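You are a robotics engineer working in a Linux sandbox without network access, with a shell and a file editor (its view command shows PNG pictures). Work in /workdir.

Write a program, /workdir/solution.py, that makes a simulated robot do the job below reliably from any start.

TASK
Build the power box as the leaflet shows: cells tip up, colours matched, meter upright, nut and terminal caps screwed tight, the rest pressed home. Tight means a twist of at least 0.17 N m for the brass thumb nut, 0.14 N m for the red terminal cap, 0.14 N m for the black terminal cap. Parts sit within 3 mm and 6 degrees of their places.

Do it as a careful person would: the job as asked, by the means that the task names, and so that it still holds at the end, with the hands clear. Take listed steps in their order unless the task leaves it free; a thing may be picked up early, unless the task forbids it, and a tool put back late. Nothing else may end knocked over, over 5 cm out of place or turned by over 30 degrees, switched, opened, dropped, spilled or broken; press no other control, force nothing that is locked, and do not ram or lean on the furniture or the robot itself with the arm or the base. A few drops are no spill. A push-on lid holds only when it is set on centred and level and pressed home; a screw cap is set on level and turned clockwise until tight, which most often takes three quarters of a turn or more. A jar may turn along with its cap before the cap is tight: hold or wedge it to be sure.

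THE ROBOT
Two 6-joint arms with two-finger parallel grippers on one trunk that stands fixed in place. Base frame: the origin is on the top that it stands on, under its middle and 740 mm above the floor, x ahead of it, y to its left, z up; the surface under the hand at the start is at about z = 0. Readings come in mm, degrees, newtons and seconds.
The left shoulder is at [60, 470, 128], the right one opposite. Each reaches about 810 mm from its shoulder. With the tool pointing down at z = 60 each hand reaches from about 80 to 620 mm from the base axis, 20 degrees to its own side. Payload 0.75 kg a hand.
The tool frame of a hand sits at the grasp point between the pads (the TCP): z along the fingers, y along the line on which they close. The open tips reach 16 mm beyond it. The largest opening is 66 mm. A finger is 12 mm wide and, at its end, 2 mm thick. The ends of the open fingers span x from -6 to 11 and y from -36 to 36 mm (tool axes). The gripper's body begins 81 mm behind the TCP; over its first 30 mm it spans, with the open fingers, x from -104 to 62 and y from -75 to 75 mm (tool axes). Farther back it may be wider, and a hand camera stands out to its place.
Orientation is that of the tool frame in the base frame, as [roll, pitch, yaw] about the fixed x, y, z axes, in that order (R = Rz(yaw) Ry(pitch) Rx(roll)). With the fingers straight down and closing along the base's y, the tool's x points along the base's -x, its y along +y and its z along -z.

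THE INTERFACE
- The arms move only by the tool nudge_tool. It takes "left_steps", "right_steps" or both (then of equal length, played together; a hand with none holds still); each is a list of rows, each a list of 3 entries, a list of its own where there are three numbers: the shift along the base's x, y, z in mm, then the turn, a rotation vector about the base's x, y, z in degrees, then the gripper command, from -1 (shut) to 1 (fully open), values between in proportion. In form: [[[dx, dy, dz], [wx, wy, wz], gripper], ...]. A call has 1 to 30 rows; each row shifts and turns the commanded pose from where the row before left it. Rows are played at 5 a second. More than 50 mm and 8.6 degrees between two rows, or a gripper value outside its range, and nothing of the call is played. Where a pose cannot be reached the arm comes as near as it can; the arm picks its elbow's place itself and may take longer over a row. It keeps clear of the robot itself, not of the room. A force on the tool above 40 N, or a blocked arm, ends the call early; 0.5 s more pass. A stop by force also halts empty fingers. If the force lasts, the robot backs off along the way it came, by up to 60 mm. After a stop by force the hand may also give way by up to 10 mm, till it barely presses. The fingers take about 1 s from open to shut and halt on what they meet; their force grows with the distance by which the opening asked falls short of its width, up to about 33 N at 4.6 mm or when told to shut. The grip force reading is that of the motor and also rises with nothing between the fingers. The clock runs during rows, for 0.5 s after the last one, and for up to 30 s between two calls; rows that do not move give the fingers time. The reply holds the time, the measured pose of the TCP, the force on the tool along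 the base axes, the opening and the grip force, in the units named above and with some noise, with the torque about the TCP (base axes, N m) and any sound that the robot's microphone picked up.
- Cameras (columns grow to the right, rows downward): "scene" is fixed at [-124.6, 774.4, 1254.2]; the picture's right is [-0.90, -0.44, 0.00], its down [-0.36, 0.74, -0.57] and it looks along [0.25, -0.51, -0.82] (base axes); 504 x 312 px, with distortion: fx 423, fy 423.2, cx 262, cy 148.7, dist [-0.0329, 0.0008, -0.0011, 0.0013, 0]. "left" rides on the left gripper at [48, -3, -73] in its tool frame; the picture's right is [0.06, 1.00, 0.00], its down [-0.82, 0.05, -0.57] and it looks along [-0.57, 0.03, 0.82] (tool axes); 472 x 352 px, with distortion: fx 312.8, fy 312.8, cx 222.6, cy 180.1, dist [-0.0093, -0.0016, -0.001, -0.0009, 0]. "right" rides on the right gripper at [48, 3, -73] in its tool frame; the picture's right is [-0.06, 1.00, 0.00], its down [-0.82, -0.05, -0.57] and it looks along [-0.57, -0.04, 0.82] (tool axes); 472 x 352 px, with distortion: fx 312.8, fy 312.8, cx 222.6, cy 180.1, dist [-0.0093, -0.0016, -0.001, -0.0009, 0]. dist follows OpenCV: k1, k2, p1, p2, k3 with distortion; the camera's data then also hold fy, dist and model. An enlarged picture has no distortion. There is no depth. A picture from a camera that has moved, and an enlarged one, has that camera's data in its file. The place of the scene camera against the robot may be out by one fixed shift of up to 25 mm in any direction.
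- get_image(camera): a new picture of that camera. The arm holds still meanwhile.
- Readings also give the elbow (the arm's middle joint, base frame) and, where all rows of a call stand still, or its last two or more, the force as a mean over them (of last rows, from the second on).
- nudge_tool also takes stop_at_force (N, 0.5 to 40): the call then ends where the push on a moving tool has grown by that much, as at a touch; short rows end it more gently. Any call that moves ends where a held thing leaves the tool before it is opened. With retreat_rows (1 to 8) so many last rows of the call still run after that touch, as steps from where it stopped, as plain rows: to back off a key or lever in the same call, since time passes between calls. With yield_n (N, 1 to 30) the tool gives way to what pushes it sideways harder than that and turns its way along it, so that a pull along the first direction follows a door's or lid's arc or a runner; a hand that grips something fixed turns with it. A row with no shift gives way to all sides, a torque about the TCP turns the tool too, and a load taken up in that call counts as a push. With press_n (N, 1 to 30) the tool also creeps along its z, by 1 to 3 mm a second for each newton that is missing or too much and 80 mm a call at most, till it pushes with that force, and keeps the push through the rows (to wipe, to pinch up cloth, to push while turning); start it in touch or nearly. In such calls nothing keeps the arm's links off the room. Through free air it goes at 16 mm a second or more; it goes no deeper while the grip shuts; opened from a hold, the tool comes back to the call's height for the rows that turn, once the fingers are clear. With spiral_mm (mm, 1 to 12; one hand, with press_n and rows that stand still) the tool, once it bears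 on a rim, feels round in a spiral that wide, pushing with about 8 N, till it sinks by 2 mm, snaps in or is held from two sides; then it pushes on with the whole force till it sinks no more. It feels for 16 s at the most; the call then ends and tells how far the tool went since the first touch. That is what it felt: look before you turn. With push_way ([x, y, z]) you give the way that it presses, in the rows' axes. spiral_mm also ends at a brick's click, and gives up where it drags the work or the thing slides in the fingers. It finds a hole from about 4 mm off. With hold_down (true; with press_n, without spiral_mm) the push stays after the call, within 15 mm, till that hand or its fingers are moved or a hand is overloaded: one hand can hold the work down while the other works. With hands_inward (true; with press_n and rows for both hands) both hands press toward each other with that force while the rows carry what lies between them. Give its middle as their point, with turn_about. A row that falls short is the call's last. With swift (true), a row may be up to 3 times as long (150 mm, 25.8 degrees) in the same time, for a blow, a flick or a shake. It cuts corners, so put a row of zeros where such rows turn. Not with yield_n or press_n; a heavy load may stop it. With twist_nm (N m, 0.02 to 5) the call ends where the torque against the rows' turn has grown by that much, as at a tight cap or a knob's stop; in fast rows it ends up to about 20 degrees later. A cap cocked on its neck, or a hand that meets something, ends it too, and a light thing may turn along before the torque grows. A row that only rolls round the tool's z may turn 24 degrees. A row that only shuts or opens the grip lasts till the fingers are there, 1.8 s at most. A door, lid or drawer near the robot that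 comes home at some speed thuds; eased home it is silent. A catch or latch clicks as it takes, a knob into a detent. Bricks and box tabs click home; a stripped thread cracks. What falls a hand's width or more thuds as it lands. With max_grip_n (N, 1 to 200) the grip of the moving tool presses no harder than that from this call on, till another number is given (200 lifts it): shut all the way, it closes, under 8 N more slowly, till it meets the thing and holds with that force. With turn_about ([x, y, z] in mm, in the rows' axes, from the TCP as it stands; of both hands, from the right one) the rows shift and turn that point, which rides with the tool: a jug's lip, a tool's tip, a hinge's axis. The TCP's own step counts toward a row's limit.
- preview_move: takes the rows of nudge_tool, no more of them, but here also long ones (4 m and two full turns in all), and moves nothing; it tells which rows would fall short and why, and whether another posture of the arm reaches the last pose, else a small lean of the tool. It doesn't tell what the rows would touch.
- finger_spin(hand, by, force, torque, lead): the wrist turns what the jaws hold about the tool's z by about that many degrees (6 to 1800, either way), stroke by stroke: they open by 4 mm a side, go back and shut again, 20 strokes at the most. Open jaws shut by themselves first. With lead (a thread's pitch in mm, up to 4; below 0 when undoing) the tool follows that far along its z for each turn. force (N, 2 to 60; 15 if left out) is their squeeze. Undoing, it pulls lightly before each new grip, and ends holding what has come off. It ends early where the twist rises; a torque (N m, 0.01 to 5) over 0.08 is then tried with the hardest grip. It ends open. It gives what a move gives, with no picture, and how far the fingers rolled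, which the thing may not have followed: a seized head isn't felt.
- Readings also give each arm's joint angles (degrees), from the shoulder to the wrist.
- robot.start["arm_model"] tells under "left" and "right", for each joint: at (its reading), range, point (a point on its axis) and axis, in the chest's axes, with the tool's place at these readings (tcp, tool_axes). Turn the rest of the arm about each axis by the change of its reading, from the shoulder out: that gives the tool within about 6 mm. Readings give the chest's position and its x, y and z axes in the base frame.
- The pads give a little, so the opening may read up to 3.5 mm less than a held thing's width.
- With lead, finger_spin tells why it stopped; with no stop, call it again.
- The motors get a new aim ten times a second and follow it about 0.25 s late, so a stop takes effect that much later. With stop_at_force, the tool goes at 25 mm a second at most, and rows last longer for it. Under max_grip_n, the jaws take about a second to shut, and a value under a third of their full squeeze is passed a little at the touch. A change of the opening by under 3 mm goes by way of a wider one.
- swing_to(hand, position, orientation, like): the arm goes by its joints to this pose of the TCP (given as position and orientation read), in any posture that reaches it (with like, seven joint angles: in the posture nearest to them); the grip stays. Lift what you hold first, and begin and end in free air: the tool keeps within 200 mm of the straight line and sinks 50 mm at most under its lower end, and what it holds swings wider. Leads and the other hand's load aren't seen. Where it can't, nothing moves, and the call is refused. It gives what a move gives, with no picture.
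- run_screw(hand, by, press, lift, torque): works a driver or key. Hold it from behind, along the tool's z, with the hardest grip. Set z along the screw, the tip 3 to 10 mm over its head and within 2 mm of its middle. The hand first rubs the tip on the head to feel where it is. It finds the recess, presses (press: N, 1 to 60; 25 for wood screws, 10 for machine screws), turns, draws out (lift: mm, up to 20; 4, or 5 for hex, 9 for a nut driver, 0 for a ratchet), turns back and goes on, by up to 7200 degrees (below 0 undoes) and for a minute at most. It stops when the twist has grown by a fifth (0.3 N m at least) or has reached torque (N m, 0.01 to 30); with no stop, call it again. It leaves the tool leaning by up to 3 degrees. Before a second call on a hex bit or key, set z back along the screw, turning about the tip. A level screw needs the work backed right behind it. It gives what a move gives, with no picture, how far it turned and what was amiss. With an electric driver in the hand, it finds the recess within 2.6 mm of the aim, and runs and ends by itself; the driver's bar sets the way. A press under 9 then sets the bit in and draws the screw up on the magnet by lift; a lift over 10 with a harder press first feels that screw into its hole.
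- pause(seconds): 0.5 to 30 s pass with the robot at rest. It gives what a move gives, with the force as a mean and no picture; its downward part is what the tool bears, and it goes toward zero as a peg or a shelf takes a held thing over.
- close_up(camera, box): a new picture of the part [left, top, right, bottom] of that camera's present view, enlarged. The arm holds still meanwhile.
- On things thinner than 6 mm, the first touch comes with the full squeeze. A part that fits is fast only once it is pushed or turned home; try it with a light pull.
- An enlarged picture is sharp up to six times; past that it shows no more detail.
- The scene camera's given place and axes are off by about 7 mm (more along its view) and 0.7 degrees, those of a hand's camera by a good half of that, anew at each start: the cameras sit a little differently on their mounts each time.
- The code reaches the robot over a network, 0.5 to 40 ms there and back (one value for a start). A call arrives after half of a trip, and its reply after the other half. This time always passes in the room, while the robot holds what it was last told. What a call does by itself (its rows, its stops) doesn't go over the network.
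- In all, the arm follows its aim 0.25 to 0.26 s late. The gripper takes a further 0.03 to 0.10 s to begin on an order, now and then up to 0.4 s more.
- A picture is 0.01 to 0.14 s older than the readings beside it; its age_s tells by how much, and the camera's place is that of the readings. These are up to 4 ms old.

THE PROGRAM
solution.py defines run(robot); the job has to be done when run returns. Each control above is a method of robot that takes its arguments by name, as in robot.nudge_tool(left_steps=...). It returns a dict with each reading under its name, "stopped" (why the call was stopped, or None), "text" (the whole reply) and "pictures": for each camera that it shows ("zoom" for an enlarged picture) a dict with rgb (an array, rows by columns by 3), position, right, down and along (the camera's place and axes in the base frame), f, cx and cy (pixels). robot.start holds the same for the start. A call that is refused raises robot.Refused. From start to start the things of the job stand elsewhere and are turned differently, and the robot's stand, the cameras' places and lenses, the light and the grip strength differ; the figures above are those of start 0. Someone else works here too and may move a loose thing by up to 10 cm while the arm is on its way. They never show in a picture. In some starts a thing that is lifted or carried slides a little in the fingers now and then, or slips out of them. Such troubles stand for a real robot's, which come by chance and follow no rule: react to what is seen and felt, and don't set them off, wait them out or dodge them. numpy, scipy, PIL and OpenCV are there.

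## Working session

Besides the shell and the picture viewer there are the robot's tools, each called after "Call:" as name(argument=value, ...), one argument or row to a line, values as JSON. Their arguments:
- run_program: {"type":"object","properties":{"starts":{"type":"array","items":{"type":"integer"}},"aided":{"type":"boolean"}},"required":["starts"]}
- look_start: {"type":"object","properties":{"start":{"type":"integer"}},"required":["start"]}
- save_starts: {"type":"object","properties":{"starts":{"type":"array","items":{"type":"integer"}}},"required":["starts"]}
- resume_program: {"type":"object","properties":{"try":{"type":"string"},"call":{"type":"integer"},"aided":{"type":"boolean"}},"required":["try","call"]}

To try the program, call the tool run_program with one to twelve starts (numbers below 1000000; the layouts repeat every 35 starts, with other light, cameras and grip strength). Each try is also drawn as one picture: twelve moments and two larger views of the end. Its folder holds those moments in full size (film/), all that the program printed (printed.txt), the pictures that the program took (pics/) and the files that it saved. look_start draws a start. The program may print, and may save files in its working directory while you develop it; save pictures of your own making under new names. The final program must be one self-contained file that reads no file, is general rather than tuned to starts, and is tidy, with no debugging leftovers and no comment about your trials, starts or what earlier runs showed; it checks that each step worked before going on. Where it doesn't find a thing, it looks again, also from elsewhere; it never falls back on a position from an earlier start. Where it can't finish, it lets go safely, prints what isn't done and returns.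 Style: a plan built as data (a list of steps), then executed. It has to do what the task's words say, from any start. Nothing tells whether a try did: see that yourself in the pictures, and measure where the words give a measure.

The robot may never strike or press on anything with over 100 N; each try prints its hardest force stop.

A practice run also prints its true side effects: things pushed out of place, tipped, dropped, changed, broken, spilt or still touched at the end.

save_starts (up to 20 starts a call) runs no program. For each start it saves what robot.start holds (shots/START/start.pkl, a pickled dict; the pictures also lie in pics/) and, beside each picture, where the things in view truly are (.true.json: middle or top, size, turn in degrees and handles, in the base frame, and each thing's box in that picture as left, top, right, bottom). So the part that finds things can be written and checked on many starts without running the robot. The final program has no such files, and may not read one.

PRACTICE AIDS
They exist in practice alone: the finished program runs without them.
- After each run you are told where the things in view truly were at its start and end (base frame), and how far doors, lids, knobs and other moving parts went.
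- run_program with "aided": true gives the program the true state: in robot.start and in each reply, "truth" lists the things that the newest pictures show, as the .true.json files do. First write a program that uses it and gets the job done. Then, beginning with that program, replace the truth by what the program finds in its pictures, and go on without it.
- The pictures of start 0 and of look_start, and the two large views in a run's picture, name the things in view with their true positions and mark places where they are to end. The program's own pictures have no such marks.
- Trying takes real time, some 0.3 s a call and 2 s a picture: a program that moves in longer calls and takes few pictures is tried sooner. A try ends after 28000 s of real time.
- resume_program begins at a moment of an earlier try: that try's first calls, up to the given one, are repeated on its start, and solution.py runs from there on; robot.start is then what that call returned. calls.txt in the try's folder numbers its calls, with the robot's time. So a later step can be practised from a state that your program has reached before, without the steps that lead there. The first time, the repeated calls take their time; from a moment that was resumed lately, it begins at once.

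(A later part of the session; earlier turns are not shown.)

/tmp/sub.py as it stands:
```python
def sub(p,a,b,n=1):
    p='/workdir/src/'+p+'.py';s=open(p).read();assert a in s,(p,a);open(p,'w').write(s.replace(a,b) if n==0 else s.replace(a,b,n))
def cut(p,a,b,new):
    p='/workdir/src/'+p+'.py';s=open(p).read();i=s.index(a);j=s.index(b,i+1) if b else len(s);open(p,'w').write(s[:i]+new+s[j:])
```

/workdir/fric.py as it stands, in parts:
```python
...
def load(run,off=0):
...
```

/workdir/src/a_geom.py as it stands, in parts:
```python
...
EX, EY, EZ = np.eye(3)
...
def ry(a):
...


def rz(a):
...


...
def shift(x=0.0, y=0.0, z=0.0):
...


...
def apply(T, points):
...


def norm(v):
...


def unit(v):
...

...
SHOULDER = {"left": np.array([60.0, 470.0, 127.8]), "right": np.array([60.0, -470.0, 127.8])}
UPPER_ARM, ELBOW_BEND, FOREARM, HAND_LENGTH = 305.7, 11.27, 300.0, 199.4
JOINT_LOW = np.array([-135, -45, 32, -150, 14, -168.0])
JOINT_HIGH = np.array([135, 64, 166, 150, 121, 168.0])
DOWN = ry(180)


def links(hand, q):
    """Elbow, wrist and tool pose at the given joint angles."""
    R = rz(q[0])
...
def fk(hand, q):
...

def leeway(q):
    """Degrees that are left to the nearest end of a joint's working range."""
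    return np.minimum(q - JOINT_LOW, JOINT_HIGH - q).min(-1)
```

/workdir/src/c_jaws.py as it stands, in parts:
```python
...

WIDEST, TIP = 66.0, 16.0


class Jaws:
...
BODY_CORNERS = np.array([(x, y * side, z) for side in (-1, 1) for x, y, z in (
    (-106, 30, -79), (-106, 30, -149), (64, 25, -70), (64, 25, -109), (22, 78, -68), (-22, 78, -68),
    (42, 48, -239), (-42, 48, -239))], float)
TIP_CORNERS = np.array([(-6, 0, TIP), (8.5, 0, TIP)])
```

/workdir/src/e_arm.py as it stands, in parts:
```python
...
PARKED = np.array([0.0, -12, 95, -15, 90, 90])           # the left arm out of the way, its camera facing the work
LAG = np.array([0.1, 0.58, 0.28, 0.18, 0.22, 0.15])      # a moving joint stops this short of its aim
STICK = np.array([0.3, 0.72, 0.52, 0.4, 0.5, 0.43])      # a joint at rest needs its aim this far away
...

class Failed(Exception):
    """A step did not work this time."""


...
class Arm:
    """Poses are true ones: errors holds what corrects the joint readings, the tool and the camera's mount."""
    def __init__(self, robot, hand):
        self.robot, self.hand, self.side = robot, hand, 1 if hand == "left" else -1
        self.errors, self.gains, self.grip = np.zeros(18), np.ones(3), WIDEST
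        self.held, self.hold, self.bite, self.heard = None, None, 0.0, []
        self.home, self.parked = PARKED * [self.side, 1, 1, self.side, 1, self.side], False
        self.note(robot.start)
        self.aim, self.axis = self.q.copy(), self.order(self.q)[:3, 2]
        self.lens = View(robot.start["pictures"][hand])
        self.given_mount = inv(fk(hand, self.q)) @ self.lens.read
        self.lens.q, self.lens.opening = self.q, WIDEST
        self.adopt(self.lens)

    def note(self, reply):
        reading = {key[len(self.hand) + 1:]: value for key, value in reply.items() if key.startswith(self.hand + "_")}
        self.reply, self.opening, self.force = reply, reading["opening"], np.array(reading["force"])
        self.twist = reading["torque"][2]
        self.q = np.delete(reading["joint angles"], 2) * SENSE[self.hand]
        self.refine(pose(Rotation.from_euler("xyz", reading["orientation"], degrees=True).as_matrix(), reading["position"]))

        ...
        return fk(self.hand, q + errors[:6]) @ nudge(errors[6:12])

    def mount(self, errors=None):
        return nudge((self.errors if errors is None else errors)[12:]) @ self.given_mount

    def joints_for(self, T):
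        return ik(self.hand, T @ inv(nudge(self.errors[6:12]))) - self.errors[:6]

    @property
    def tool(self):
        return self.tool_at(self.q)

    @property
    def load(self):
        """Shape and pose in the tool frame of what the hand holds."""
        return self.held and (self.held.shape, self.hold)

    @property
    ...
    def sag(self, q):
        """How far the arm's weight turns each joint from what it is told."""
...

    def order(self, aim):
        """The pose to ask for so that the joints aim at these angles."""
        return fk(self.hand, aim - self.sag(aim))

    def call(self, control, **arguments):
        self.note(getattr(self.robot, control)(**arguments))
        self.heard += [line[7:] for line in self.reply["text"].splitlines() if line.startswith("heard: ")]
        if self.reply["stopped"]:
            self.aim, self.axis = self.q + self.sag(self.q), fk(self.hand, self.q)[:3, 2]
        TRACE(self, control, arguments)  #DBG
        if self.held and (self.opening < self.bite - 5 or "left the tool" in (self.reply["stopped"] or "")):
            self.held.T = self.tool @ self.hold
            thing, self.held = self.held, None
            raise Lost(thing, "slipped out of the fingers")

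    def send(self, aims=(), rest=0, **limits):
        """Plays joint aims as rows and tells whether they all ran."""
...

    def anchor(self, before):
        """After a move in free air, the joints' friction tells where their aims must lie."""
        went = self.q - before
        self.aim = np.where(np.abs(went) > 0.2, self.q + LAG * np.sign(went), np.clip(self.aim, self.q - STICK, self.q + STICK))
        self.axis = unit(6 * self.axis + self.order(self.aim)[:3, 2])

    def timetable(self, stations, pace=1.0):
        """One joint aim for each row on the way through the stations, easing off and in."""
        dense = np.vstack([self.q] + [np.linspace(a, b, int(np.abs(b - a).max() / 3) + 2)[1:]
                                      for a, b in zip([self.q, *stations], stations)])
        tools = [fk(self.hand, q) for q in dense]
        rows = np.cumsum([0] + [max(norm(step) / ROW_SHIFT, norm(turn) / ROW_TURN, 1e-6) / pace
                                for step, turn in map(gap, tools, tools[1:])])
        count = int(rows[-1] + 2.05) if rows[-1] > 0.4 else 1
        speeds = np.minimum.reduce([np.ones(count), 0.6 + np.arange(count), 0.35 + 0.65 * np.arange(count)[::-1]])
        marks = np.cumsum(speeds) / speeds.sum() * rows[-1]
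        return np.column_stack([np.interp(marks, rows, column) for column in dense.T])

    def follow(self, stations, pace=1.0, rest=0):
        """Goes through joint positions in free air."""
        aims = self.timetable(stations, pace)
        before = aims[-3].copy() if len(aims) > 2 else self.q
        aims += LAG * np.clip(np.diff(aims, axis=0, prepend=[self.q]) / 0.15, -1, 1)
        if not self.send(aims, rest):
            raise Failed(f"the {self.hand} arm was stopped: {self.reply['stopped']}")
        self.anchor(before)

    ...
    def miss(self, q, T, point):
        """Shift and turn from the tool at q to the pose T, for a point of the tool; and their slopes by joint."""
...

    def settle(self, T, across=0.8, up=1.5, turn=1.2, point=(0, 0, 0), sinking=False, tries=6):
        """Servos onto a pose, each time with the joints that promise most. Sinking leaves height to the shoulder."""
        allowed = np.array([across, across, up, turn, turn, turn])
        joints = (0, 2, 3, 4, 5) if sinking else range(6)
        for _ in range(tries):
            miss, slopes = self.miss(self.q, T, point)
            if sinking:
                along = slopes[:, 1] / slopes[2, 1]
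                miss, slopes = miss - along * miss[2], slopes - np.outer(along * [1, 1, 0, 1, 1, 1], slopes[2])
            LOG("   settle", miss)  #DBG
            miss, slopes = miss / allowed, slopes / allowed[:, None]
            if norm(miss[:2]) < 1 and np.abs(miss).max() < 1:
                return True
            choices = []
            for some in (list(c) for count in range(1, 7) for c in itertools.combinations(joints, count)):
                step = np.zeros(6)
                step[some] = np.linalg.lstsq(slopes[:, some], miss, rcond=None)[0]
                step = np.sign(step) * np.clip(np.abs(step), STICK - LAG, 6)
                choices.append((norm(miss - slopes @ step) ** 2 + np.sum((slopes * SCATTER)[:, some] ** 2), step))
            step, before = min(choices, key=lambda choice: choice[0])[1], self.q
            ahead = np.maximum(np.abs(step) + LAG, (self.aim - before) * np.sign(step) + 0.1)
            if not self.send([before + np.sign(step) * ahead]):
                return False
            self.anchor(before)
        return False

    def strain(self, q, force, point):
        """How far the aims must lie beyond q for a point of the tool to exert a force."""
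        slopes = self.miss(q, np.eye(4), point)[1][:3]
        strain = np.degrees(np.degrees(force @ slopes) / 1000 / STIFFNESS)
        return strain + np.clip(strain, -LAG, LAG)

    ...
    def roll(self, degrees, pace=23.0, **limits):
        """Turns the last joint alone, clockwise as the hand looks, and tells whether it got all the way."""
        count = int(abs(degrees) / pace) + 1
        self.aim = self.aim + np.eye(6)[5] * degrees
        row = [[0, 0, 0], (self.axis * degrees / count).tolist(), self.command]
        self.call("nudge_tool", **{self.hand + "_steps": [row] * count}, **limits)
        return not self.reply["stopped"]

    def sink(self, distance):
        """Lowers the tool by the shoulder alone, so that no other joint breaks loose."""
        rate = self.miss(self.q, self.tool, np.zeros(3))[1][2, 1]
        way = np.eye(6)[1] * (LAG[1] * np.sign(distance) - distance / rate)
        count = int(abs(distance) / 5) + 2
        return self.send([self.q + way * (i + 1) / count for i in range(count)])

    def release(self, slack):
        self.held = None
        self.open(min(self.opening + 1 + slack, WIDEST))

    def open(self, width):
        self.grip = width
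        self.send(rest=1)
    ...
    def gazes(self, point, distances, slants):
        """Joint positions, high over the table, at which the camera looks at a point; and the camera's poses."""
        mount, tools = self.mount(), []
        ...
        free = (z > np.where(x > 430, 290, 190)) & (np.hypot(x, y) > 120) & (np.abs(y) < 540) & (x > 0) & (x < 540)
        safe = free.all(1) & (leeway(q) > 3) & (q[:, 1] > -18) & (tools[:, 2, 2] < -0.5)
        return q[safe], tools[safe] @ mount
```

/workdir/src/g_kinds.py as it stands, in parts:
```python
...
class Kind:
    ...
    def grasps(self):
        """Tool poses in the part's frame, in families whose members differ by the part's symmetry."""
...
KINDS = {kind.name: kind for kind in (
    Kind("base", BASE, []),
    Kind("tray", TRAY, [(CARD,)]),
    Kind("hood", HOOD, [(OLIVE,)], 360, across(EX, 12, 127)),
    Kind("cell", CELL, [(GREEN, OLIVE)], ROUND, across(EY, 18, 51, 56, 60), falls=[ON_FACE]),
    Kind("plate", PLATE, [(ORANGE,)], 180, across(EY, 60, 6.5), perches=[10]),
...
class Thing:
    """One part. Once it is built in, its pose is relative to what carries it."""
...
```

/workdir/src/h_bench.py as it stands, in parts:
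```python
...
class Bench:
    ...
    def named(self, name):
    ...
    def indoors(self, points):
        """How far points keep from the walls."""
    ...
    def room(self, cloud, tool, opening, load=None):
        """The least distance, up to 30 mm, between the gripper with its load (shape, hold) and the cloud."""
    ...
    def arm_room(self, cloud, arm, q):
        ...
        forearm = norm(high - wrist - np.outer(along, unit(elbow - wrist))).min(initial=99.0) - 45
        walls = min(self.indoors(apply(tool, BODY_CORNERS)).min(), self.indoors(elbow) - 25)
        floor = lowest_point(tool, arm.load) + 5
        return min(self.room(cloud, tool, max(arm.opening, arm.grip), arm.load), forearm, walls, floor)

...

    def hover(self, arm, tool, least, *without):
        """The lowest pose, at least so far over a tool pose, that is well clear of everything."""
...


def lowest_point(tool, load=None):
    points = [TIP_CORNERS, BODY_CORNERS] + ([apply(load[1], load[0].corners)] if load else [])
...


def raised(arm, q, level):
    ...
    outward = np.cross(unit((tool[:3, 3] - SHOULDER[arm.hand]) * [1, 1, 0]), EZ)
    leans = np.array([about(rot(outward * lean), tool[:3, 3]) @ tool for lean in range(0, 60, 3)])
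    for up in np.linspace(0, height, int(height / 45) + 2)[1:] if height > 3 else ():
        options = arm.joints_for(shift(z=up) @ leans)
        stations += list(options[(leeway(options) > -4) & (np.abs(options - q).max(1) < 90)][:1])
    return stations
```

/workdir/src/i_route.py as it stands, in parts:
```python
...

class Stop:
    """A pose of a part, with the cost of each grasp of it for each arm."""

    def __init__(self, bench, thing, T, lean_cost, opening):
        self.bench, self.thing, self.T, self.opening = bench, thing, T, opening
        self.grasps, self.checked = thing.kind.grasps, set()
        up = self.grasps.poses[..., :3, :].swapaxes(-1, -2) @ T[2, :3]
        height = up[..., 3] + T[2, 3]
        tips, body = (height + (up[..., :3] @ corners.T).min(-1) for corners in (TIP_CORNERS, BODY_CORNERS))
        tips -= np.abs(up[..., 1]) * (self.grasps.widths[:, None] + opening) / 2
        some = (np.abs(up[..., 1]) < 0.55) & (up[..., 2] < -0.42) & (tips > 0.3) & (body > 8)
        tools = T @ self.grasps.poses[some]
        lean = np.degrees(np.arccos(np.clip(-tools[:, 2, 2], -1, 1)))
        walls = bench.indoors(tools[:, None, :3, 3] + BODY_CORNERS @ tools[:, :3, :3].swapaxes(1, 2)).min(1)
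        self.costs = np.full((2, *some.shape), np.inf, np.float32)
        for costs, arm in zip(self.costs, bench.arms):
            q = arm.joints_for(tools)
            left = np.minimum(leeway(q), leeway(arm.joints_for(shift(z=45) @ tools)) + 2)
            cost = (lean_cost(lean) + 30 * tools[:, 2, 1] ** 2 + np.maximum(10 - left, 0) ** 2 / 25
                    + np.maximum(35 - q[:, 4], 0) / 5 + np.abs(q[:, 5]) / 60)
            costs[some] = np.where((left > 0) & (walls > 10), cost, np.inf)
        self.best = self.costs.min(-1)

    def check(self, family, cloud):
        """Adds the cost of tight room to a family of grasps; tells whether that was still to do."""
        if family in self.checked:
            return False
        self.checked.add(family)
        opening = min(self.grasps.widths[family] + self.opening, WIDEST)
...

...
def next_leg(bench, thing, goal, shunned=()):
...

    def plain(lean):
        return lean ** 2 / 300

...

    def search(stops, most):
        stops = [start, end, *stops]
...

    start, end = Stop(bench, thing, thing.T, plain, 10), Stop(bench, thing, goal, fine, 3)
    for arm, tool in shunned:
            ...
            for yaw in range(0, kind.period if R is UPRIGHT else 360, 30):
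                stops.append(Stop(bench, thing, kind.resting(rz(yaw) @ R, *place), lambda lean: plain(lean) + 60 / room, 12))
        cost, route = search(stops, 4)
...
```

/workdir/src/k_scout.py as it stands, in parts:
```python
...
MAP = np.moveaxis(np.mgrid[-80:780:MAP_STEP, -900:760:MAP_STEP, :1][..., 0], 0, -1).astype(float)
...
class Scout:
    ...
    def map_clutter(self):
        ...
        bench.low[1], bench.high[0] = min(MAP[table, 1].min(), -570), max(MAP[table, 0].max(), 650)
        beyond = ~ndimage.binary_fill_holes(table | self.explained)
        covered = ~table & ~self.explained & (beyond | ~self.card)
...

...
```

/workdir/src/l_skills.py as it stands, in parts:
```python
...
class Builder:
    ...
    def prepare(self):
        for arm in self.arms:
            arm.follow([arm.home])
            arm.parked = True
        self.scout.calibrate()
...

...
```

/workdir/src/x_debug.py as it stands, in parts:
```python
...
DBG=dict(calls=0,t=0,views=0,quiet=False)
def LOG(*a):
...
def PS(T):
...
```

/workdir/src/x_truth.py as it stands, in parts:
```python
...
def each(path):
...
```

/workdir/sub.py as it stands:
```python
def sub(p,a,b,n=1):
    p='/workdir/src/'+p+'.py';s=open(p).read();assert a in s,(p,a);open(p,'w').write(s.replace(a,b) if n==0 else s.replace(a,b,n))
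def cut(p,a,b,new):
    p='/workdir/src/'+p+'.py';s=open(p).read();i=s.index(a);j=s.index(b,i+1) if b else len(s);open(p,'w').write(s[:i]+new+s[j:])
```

```bash
cd /workdir && for s in 1 3; do grep -E "SUNK" runs/021_start$s/log.txt | cut -c1-90; echo; done; grep -h "out of reach" runs/021_start1/log.txt | head -2 | cut -c100-500; cat fric.py | head -30; cat routes.py | head -40
```

```text
 241  215.8   SUNK cell 4.24 [-0.1 -0.4 13.3 | -0.7 0.5 -0.2]
 285  248.4   SUNK cell 3.51 [-0.6 -0.4 14.0 | -0.4 0.5 -0.0]
 330  280.7   SUNK cell 6.38 [-2.2 -2.5 11.1 | -0.9 1.1 0.0]
 382  318.1   SUNK cell -1.57 [-0.8 0.5 19.1 | 0.0 0.8 -0.1]
 426  360.9   SUNK cell 0.16 [-0.1 -1.0 17.3 | -0.6 -0.1 0.4]
 476  398.1   SUNK cell 4.51 [-1.2 -0.7 13.0 | -0.7 0.6 -0.1]
 510  425.2   SUNK plate 8.0 [-0.0 -0.7 13.0 | -0.8 -1.7 0.1]
 549  457.6   SUNK nut 2.45 [0.8 0.3 10.6 | -0.6 0.6 -0.1]
 674  620.9   SUNK blue fuse 5.89 [-0.9 -0.9 5.1 | -0.6 2.6 -0.1]
 784  723.8   SUNK relay 5.89 [-0.1 -0.1 4.1 | -0.6 -0.7 -0.2]
 813  741.7   SUNK relay 5.84 [-0.5 0.1 4.2 | -1.0 -0.2 0.3]
1743 1608.1   SUNK hood 0.27 [2.6 -0.8 7.7 | -0.2 -0.1 -1.2]
1782 1641.4   SUNK knob 8.78 [-0.0 -0.1 3.2 | 1.0 0.9 0.4]
1828 1677.7   SUNK outlet 9.26 [-0.0 0.3 4.7 | -0.6 -2.1 -0.0]
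1858 1699.7   SUNK meter -0.09 [2.5 -0.8 14.1 | -0.3 -1.1 0.1]
1894 1733.9   SUNK red cap -0.45 [-0.8 0.9 12.4 | -0.2 -0.1 0.2]
1974 1801.3   SUNK black cap -0.24 [1.2 0.5 12.2 | -0.7 -0.2 0.4]

 116  110.9   SUNK cell -3.26 [-0.7 1.3 20.8 | 0.2 -0.6 -0.2]
 134  131.4   SUNK cell 2.09 [1.3 1.2 15.4 | 0.1 -0.9 0.2]
 177  163.7   SUNK cell 18.24 [1.4 0.1 -0.7 | 0.5 -0.8 -0.7]
 215  194.1   SUNK cell 5.67 [-1.3 0.8 11.8 | 1.0 0.5 0.2]
 262  228.8   SUNK cell -2.76 [2.2 -1.1 20.3 | 0.0 -0.1 -0.8]
 317  303.5   SUNK cell -0.43 [1.9 1.3 17.9 | 0.6 -0.4 0.5]
 361  353.1   SUNK cell -4.81 [1.9 1.0 22.3 | 0.3 -0.3 0.2]
 409  409.7   SUNK plate -0.23 [-1.2 0.3 21.2 | 0.0 0.5 0.2]
 453  456.8   SUNK nut 7.61 [-0.5 -0.2 5.4 | -0.6 0.1 0.2]
 528  516.5   SUNK red fuse -0.62 [1.1 0.6 11.6 | -0.3 0.5 -0.2]
 561  545.7   SUNK blue fuse 2.24 [0.8 0.4 8.8 | 0.2 -0.1 0.1]
 597  572.8   SUNK yellow fuse 1.14 [0.7 0.4 9.9 | 0.1 -0.1 -0.2]
 633  603.3   SUNK relay 2.37 [0.1 0.3 7.6 | -0.1 -1.0 -0.3]
 664  628.3   SUNK relay 4.04 [0.0 -0.2 6.0 | -0.5 0.6 0.2]
 718  681.6   SUNK charger 4.88 [-0.7 -0.4 7.1 | -0.1 -1.0 0.8]
 760  721.4   SUNK hood 6.46 [-2.9 1.8 1.5 | -0.1 0.5 -0.7]
 805  760.6   SUNK knob 2.34 [-2.6 2.1 9.7 | -0.1 0.3 -0.2]
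 878  849.2   SUNK meter -6.68 [-2.4 -7.0 20.7 | 5.1 40.0 134.6]
 940  927.1   SUNK meter 13.28 [-1.2 -0.5 0.7 | 1.0 0.4 0.2]
 986  966.8   SUNK black cap 0.6 [0.4 -2.3 11.4 | 0.3 -0.4 0.6]
1004  994.7   SUNK black cap 5.01 [-1.6 -0.6 7.0 | 3.7 3.2 1.0]

23, -0.04] w 40.9 0.2  left hand out of reach, approached as far as the arm can: row 17 (row 17: the arm would meet the robot's body; short by 15.0 mm and 0.0 degrees)
, -0.04] w 40.9 0.0  left hand out of reach, approached as far as the arm can: row 1 (row 1: the arm would meet the robot's body; short by 23.0 mm and 2.0 degrees)
exec(open('/workdir/dev.py').read())
def rp(r,h): return pose(Rotation.from_euler('xyz',r[h+'_orientation'],degrees=True).as_matrix(),r[h+'_position'])
def jac(h,q,back=0):
    T=fk(h,q);P=np.array([0,0,-back])
    return np.column_stack([change_between(T,fk(h,q+.01*w),P)*100*np.r_[[57.296/1000]*3,1,1,1] for w in np.eye(6)])
def load(run,off=0):
    st=pickle.load(open(f'runs/{run}/start.pkl','rb'));C={h:pose(DOWN,np.array(st[h+"_position"])+off) for h in HANDS};out=[]
    for d in each(f'runs/{run}/trace.pkl'):
        h=d['hand'];r=d['reply'];path=[]
        for s,w,g in d['args'].get(h+'_steps',[]): C[h]=pose(rot(w)@C[h][:3,:3],C[h][:3,3]+s);path.append(ik(h,C[h]))
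        d['cmd']=ik(h,C[h]);d['path']=np.array(path);d['W']=np.r_[r[h+'_force'],r[h+'_torque']];d['qr']=np.delete(r[h+'_joint angles'],2)*SENSE[h];out.append(d)
    return out
S22=[1,3,4,5,9,10]
from dev import *
import dev;exec(open('src/x_truth.py').read())
from fake import Fake
for s in map(int,sys.argv[1:]):
    rb=Fake(vars(dev),s);arms=[Arm(rb,h) for h in HANDS];B=Bench(arms);B.things=[thing_from_truth(t) for t in truth(s)];B.clutter=dev_leaflet()
    for st in PLAN:
        c=[t for t in B.named(st.part) if t.carrier is None]
        on=B.named(st.onto)[0]
        if not c: t=Thing(KINDS[st.part],shift(*st.place));t.carrier=on;B.things.append(t);continue
        t=c[0];t0=time.time()
        try:
            next_leg(B,t,on.T@shift(*st.place),bool(st.twist));cost,r=DBG['route'];a,h,f,b=r[-1];G=b.grasp(h,f)
            print(s,st.part,'%.2fs cost %.0f'%(time.time()-t0,cost),[(HANDS[h][0],int(angle((a.T@a.grasp(h,f))[:3,2],-EZ)+.5),int(angle((b.T@b.grasp(h,f))[:3,2],-EZ)+.5)) for a,h,f,b in r],'tipz %.0f w%.0f yaw %.0f room %.1f'%(apply(G,[0,0,16])[2],t.kind.grasps.widths[f],heading(G[:,1]),B.room(B.cloud(t),b.T@G,t.kind.grasps.widths[f]+3)))
        except Failed as e: print(s,e,time.time()-t0)
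        t.own=shift(*st.place);t.carrier=on
```

View /workdir/start0/pics/000_scene.png

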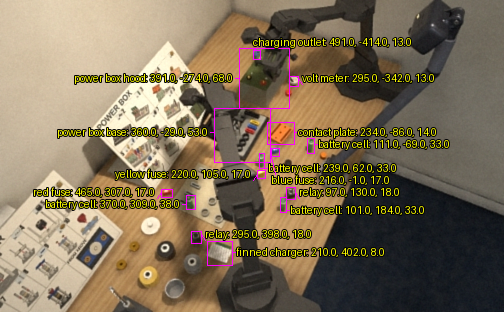

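```bash
cd /workdir && mkdir -p bak && cp -r src bak/src_ctx6 && cat > /tmp/ed1.py <<'EOF'
from sub import *
cut('a_geom','def leeway(q):',None,'''def trunk_room(tools):
    """How far tool poses keep from what the robot guards as its own body."""
    balls = HAND_BALLS[:, :3] @ tools[..., :3, :3].swapaxes(-1, -2) + tools[..., None, :3, 3]
    ways = np.maximum(balls[..., None, :] - TRUNK_POSTS[:, :3], [-np.inf, -np.inf, 0])
    return (norm(ways) - HAND_BALLS[:, 3:] - TRUNK_POSTS[:, 3]).min((-1, -2))


''')
sub('a_geom','DOWN = ry(180)\n','''DOWN = ry(180)
HAND_BALLS = np.array([(0, 32, -12, 16), (0, -32, -12, 16), (0, 24, -69, 42), (0, -24, -69, 42), (-102, 0, -138, 27),
                       (0, 0, -180, 61)])
TRUNK_POSTS = np.array([(65, 470, 32, 118), (65, -470, 32, 118), (-24, 0, 83, 59), (-54, 0, 600, 21)])
''')
cut('e_arm','LAG = np.array','class Failed','''LAG = np.array([0.14, 0.22, 0.37, 0.17, 0.17, 0.17])     # a moving joint without load stops this short of its aim
STICK = np.array([0.18, 0.15, 0.2, 0.22, 0.3, 0.27])     # a joint at rest needs its aim this much farther away
SCATTER = np.array([0.1, 0.12, 0.14, 0.12, 0.15, 0.17])  # and lands this far from where it should
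STIFFNESS = np.array([43, 200, 227, 78, 37, 10.4])       # N m for each radian that a joint is off its aim


''')
sub('e_arm','''        self.home, self.parked = PARKED * [self.side, 1, 1, self.side, 1, self.side], False
''','''        self.home, self.parked, self.wall = PARKED * [self.side, 1, 1, self.side, 1, self.side], False, 100.0
''')
sub('e_arm','''        self.reply, self.opening, self.force = reply, reading["opening"], np.array(reading["force"])
        self.twist = reading["torque"][2]
''','''        self.reply, self.opening = reply, reading["opening"]
        self.force, self.torque = np.array(reading["force"]), np.array(reading["torque"])
        self.stopped = reply.get("stopped") or "out of reach" * ("hand out of reach" in reply.get("text", ""))
''')
sub('e_arm','''    @property
    def tool(self):''','''    def leeway(self, q):
        """Degrees that are left to the nearest end of a joint's range, or till the upper arm backs into a wall."""
        backing = self.side * UPPER_ARM * np.sin(np.radians(q[..., :2])).prod(-1)
        return np.minimum(np.minimum(q - JOINT_LOW, JOINT_HIGH - q).min(-1), (self.wall - backing - 46) / 4)

    @property
    def tool(self):''')
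sub('e_arm','''    def order(self, aim):''','''    def lag(self, q):
        """How far short of its aim friction stops each joint; at the shoulder it grows with the load."""
        return LAG + 0.55 * self.sag(q) * np.eye(6)[1]

    def bearing(self):
        """The force with which the tool bears down, after a move downward."""
        lever = links(self.hand, self.q)[1] - SHOULDER[self.hand]
        return -(np.cross(lever, self.force) + self.torque) @ rz(self.q[0])[:, 1] / norm(lever[:2]) - 3.2

    def order(self, aim):''')
sub('e_arm','''        if self.reply["stopped"]:
            self.aim, self.axis = self.q + self.sag(self.q), fk(self.hand, self.q)[:3, 2]
''','''        if self.stopped:
            self.aim = self.q + self.sag(self.q) * bool(self.reply["stopped"])
            self.axis = self.order(self.aim)[:3, 2]
''')
sub('e_arm','''"left the tool" in (self.reply["stopped"] or "")''','''"left the tool" in self.stopped''')
sub('e_arm','''            if self.reply["stopped"]:
                return False''','''            if self.stopped:
                return False''')
cut('e_arm','    def anchor(self','    def timetable','''    def anchor(self, before):
        """After a move in free air, the joints' friction tells where their aims must lie."""
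        went, lag, lead = self.q - before, self.lag(self.q), self.aim - self.q
        likely = np.where(np.abs(went) > 0.2, lag * np.sign(went), np.clip(lead, -lag - STICK, lag + STICK))
        self.aim = self.q + likely + 0.65 * np.clip(lead - likely, -1.2, 1.2)
        self.axis = unit(6 * self.axis + self.order(self.aim)[:3, 2])

''')
sub('e_arm','''        aims += LAG * np.clip(np.diff(aims, axis=0, prepend=[self.q]) / 0.15, -1, 1)''','''        aims += [self.lag(q) for q in aims] * np.clip(np.diff(aims, axis=0, prepend=[self.q]) / 0.15, -1, 1)''')
sub('e_arm',"{self.reply['stopped']}","{self.stopped}")
sub('e_arm','np.clip(np.abs(step), STICK - LAG, 6)','np.clip(np.abs(step), STICK, 6)')
sub('e_arm','np.abs(step) + LAG, (self.aim','np.abs(step) + self.lag(before), (self.aim')
sub('e_arm','''            if not self.send([before + np.sign(step) * ahead]):
                return False
''','''            if not self.send([before + np.sign(step) * ahead]):
                raise Failed(f"the {self.hand} arm was stopped: {self.stopped}")
''')
sub('e_arm','sinking=False, tries=6','sinking=False, tries=8')
sub('e_arm','np.clip(strain, -LAG, LAG)','np.clip(strain, -self.lag(q), self.lag(q))')
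sub('e_arm','''        return not self.reply["stopped"]
''','''        return not self.stopped
''')
cut('e_arm','    def sink(self','    def release','''    def sink(self, distance):
        """Lowers the tool that far or onto what it meets; by the shoulder alone, so that no other joint breaks loose."""
        level, rate = self.tool[2, 3] - distance, self.miss(self.q, self.tool, np.zeros(3))[1][2, 1]
        for extra in (0, 1, 3):
            way = np.eye(6)[1] * ((self.lag(self.q)[1] - extra / rate) * np.sign(distance) - distance / rate)
            self.send(np.linspace(self.q, self.q + way, int(abs(distance) / 5) + 3)[1:])
            left = self.tool[2, 3] - level
            LOG("   sink", distance, "left", left, "bearing", self.bearing())  #DBG
            if left * np.sign(distance) < 1.2 or self.bearing() > 1.5:
                break
            distance = left

''')
sub('e_arm','(leeway(q) > 3)','(self.leeway(q) > 3) & (trunk_room(tools) > 25)')
# bench
sub('h_bench','''        walls = min(self.indoors(apply(tool, BODY_CORNERS)).min(), self.indoors(elbow) - 25)
        floor = lowest_point(tool, arm.load) + 5
        return min(self.room(cloud, tool, max(arm.opening, arm.grip), arm.load), forearm, walls, floor)''',
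'''        walls, floor = self.indoors(apply(tool, BODY_CORNERS)).min(), lowest_point(tool, arm.load) + 5
        return min(self.room(cloud, tool, max(arm.opening, arm.grip), arm.load), forearm, walls, floor, trunk_room(tool))''')
cut('h_bench','    def hover(self','def lowest_point','''    def hover(self, arm, tool, least):
        """The nearest pose, at least so far from a tool pose, that is well clear of everything:
        over it with a load, and else behind it."""
        cloud, way = self.cloud(), EZ if arm.held else -tool[:3, 2]
        poses = [shift(*(way * distance)) @ tool for distance in np.arange(least, least + 130, 10)]
        poses = poses[:1] + [T for T in poses[1:] if arm.leeway(arm.joints_for(T)) > -4]
        return max(poses, key=lambda T: min(self.room(cloud, T, max(arm.opening * bool(arm.held), arm.grip), arm.load), 10))


''')
sub('h_bench','for lean in range(0, 60, 3)])','for lean in sorted(range(-30, 60, 3), key=abs)])')
sub('h_bench','(leeway(options) > -4)','(arm.leeway(options) > -4)')
sub('k_scout','''        beyond = ~ndimage''','''        for arm in self.arms:
            arm.wall = max(arm.wall, (arm.side * (MAP[table, 1] - SHOULDER[arm.hand][1])).max())
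        beyond = ~ndimage''')
EOF
./py /tmp/ed1.py && cat > /tmp/rt.py <<'EOF'
exec(open('/workdir/dev.py').read())
def state(run,call):
    d=[d for d in each(f'/workdir/runs/{run}/states.pkl') if d['calls']<=call][-1]
    arms=[Arm.__new__(Arm) for _ in range(2)];B=Bench(arms)
    T=B.things=[Thing(KINDS[t['kind']],t['own']) for t in d['things']];get=lambda i:None if i is None else T[i]
    for t,s in zip(T,d['things']): vars(t).update(s,kind=t.kind,carrier=get(s['carrier']))
    vars(B).update(d['bench'])
    for a,s in zip(arms,d['arms']): a.wall=250 if s['hand']=='left' else -470-B.low[1];vars(a).update(s,held=get(s['held']))
    return B
B=state('021_start1',650);t=B.named('red fuse')[0];b=B.named('base')[0];print(PS(t.T),PS(b.T),B.low)
goal=b.T@shift(6,-27,21);cloud=B.cloud(t)
s,e=Stop(B,t,t.T,lambda l:l*l/300,10),Stop(B,t,goal,lambda l:l*l/100,3)
g=t.kind.grasps
for f in range(len(g.costs)):
    if np.isfinite(s.best[:,f]).any() and g.poses[f,0][2,2]<-.4:
        a=s.best[:,f].copy(),e.costs[:,f].ravel().copy();s.check(f,cloud);e.check(f,cloud)
        print(f,g.widths[f],g.poses[f,0][:3,2],g.costs[f],a,s.best[:,f],e.costs[:,f].ravel())
EOF
./py /tmp/rt.py
```

```text
[352.7 374.8 3.0 | -105.9 88.7 -7.0] [359.4 10.3 -0.4 | 0.1 -0.0 -93.6] [-120. -644.]Traceback (most recent call last):
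  File "/tmp/rt.py", line 12, in <module>
    s,e=Stop(B,t,t.T,lambda l:l*l/300,10),Stop(B,t,goal,lambda l:l*l/100,3)
        ~~~~^^^^^^^^^^^^^^^^^^^^^^^^^^^^^
  File "src/i_route.py", line 25, in __init__
    left = np.minimum(leeway(q), leeway(arm.joints_for(shift(z=45) @ tools)) + 2)
                      ^^^^^^
NameError: name 'leeway' is not defined
```

```bash
cd /workdir && cat > /tmp/ed2.py <<'EOF'
from sub import *
cut('i_route','class Stop:','    def check(','''class Stop:
    """A pose of a part, with the cost of each grasp of it for each arm. Care tells how much accuracy counts there."""

    def __init__(self, bench, thing, T, care, opening, toll=0.0):
        self.bench, self.thing, self.T, self.opening = bench, thing, T, opening
        self.grasps, self.checked = thing.kind.grasps, set()
        up = self.grasps.poses[..., :3, :].swapaxes(-1, -2) @ T[2, :3]
        height = up[..., 3] + T[2, 3] - min(apply(T, thing.shape.corners)[:, 2].min(), 0)
        tips, body = (height + (up[..., :3] @ corners.T).min(-1) for corners in (TIP_CORNERS, BODY_CORNERS))
        tips -= np.abs(up[..., 1]) * (self.grasps.widths[:, None] + opening) / 2
        some = (np.abs(up[..., 1]) < 0.55) & (up[..., 2] < -0.42) & (tips > 0.3) & (body > 8)
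        tools = T @ self.grasps.poses[some]
        lean, slant = (np.degrees(np.arccos(np.clip(-tools[:, 2, :3] @ way, -1, 1))) for way in (EZ, SIGHT))
        walls = bench.indoors(tools[:, None, :3, 3] + BODY_CORNERS @ tools[:, :3, :3].swapaxes(1, 2)).min(1)
        trunk = trunk_room(tools)
        toll = (toll + care * (lean ** 2 / 300 + np.maximum(slant - 50, 0) ** 2 / 150) + 30 * tools[:, 2, 1] ** 2
                + np.maximum(25 - trunk, 0) ** 2 / 15)
        self.costs = np.full((2, *some.shape), np.inf, np.float32)
        for costs, arm in zip(self.costs, bench.arms):
            q = arm.joints_for(tools)
            left = np.minimum(arm.leeway(q), arm.leeway(arm.joints_for(shift(z=45) @ tools)) + 2)
            stretch = 1 / np.sin(np.radians(np.clip(q[:, 2] - ELBOW_BEND, 1, 90))) - 1
            cost = (toll + 7 * care * stretch + np.maximum(10 - left, 0) ** 2 / 25 + np.maximum(35 - q[:, 4], 0) / 5
                    + np.abs(q[:, 5]) / 60)
            costs[some] = np.where((left > 0) & (walls > 10) & (trunk > -4), cost, np.inf)
        self.best = self.costs.min(-1)

''')
cut('i_route','    def plain(lean):','    def search(','')
sub('i_route','Stop(bench, thing, thing.T, plain, 10), Stop(bench, thing, goal, fine, 3)','Stop(bench, thing, thing.T, 1, 10), Stop(bench, thing, goal, 3, 3)')
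sub('i_route','lambda lean: plain(lean) + 60 / room, 12))','1, 12, 60 / room))')
sub('c_jaws','WIDEST, TIP = 66.0, 16.0\n','WIDEST, TIP = 66.0, 16.0\nSIGHT = unit([-48, 0, 84])  # from the camera to the fingertips\n')
EOF
./py /tmp/ed2.py; sed -i 's/lambda l:l\*l\/300,10/1,10/; s/lambda l:l\*l\/100,3/3,3/' /tmp/rt.py; ./py /tmp/rt.py
```

```text
[352.7 374.8 3.0 | -105.9 88.7 -7.0] [359.4 10.3 -0.4 | 0.1 -0.0 -93.6] [-120. -644.]
281 29 [-0.89  0.   -0.45] 8.0 (array([4.78,  inf], dtype=float32), array([inf, inf, inf, inf], dtype=float32)) [inf inf] [inf inf inf inf]
359 29 [ 0.89  0.   -0.45] 8.0 (array([3.58,  inf], dtype=float32), array([78.51,   inf,   inf, 78.52], dtype=float32)) [inf inf] [  inf   inf   inf 84.33]
362 29 [ 0.81  0.   -0.59] 8.0 (array([5.25,  inf], dtype=float32), array([53.9 ,   inf,   inf, 54.59], dtype=float32)) [inf inf] [  inf   inf   inf 59.81]
407 29 [-0.89  0.   -0.45] 9.0 (array([4.79,  inf], dtype=float32), array([inf, inf, inf, inf], dtype=float32)) [inf inf] [inf inf inf inf]
485 29 [ 0.89  0.   -0.45] 9.0 (array([3.57,  inf], dtype=float32), array([78.49,   inf,   inf, 78.51], dtype=float32)) [inf inf] [  inf   inf   inf 82.12]
488 29 [ 0.81  0.   -0.59] 9.0 (array([5.25,  inf], dtype=float32), array([53.88,   inf,   inf, 54.57], dtype=float32)) [inf inf] [  inf   inf   inf 57.81]
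```

```bash
cd /workdir && cat >> /tmp/rt.py <<'EOF'
d=norm(cloud-t.middle);print(cloud[np.argsort(d)[:6]]);print([(x.kind.name,x.middle,round(x.score,2)) for x in B.things if norm(x.middle-t.middle)<150]); print(np.sort(norm(B.clutter-t.middle))[:4])
EOF
./py /tmp/rt.py | tail -8; grep -n "red fuse" runs/021_start1/log.txt | head -3 | cut -c1-700
```

```text
[[349.3  333.72   3.73]
 [358.11 333.77   3.92]
 [340.48 333.67   3.53]
 [366.93 333.81   4.11]
 [331.66 333.63   3.34]
 [375.74 333.86   4.31]]
[('tray', array([349.63, 241.75,  10.43]), np.float64(0.72)), ('red fuse', array([350.12, 391.15,   2.88]), np.float64(0.73))]
[86.58 93.14 94.43 98.64]
122: 216  188.1 survey 28 ['tray 0.72 349,241', 'cell 0.66 458,0', 'nut 0.71 249,-69', 'relay 0.73 464,-116', 'red fuse 0.73 350,391 lying', 'cell 0.48 144,320', 'cell 0.64 482,313', 'wider nut 0.71 462,504', 'blue fuse 0.73 206,194', 'red cap 0.80 248,-301', 'knob 0.71 400,-414', 'outlet 0.79 49,-142', 'meter 0.69 107,-264', 'relay 0.68 205,93', 'black cap 0.64 400,-139', 'cell 0.64 254,49', 'cell 0.73 597,337', 'wider nut 0.67 461,570', 'yellow fuse 0.67 161,374', 'charger 0.63 164,-30 lying', 'plate 0.74 220,-156', 'cell 0.64 161,104', 'hood 0.66 518,-338']
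801: 650  601.5 ===== 8 red fuse
802: 650  601.5 route red fuse inf []
```

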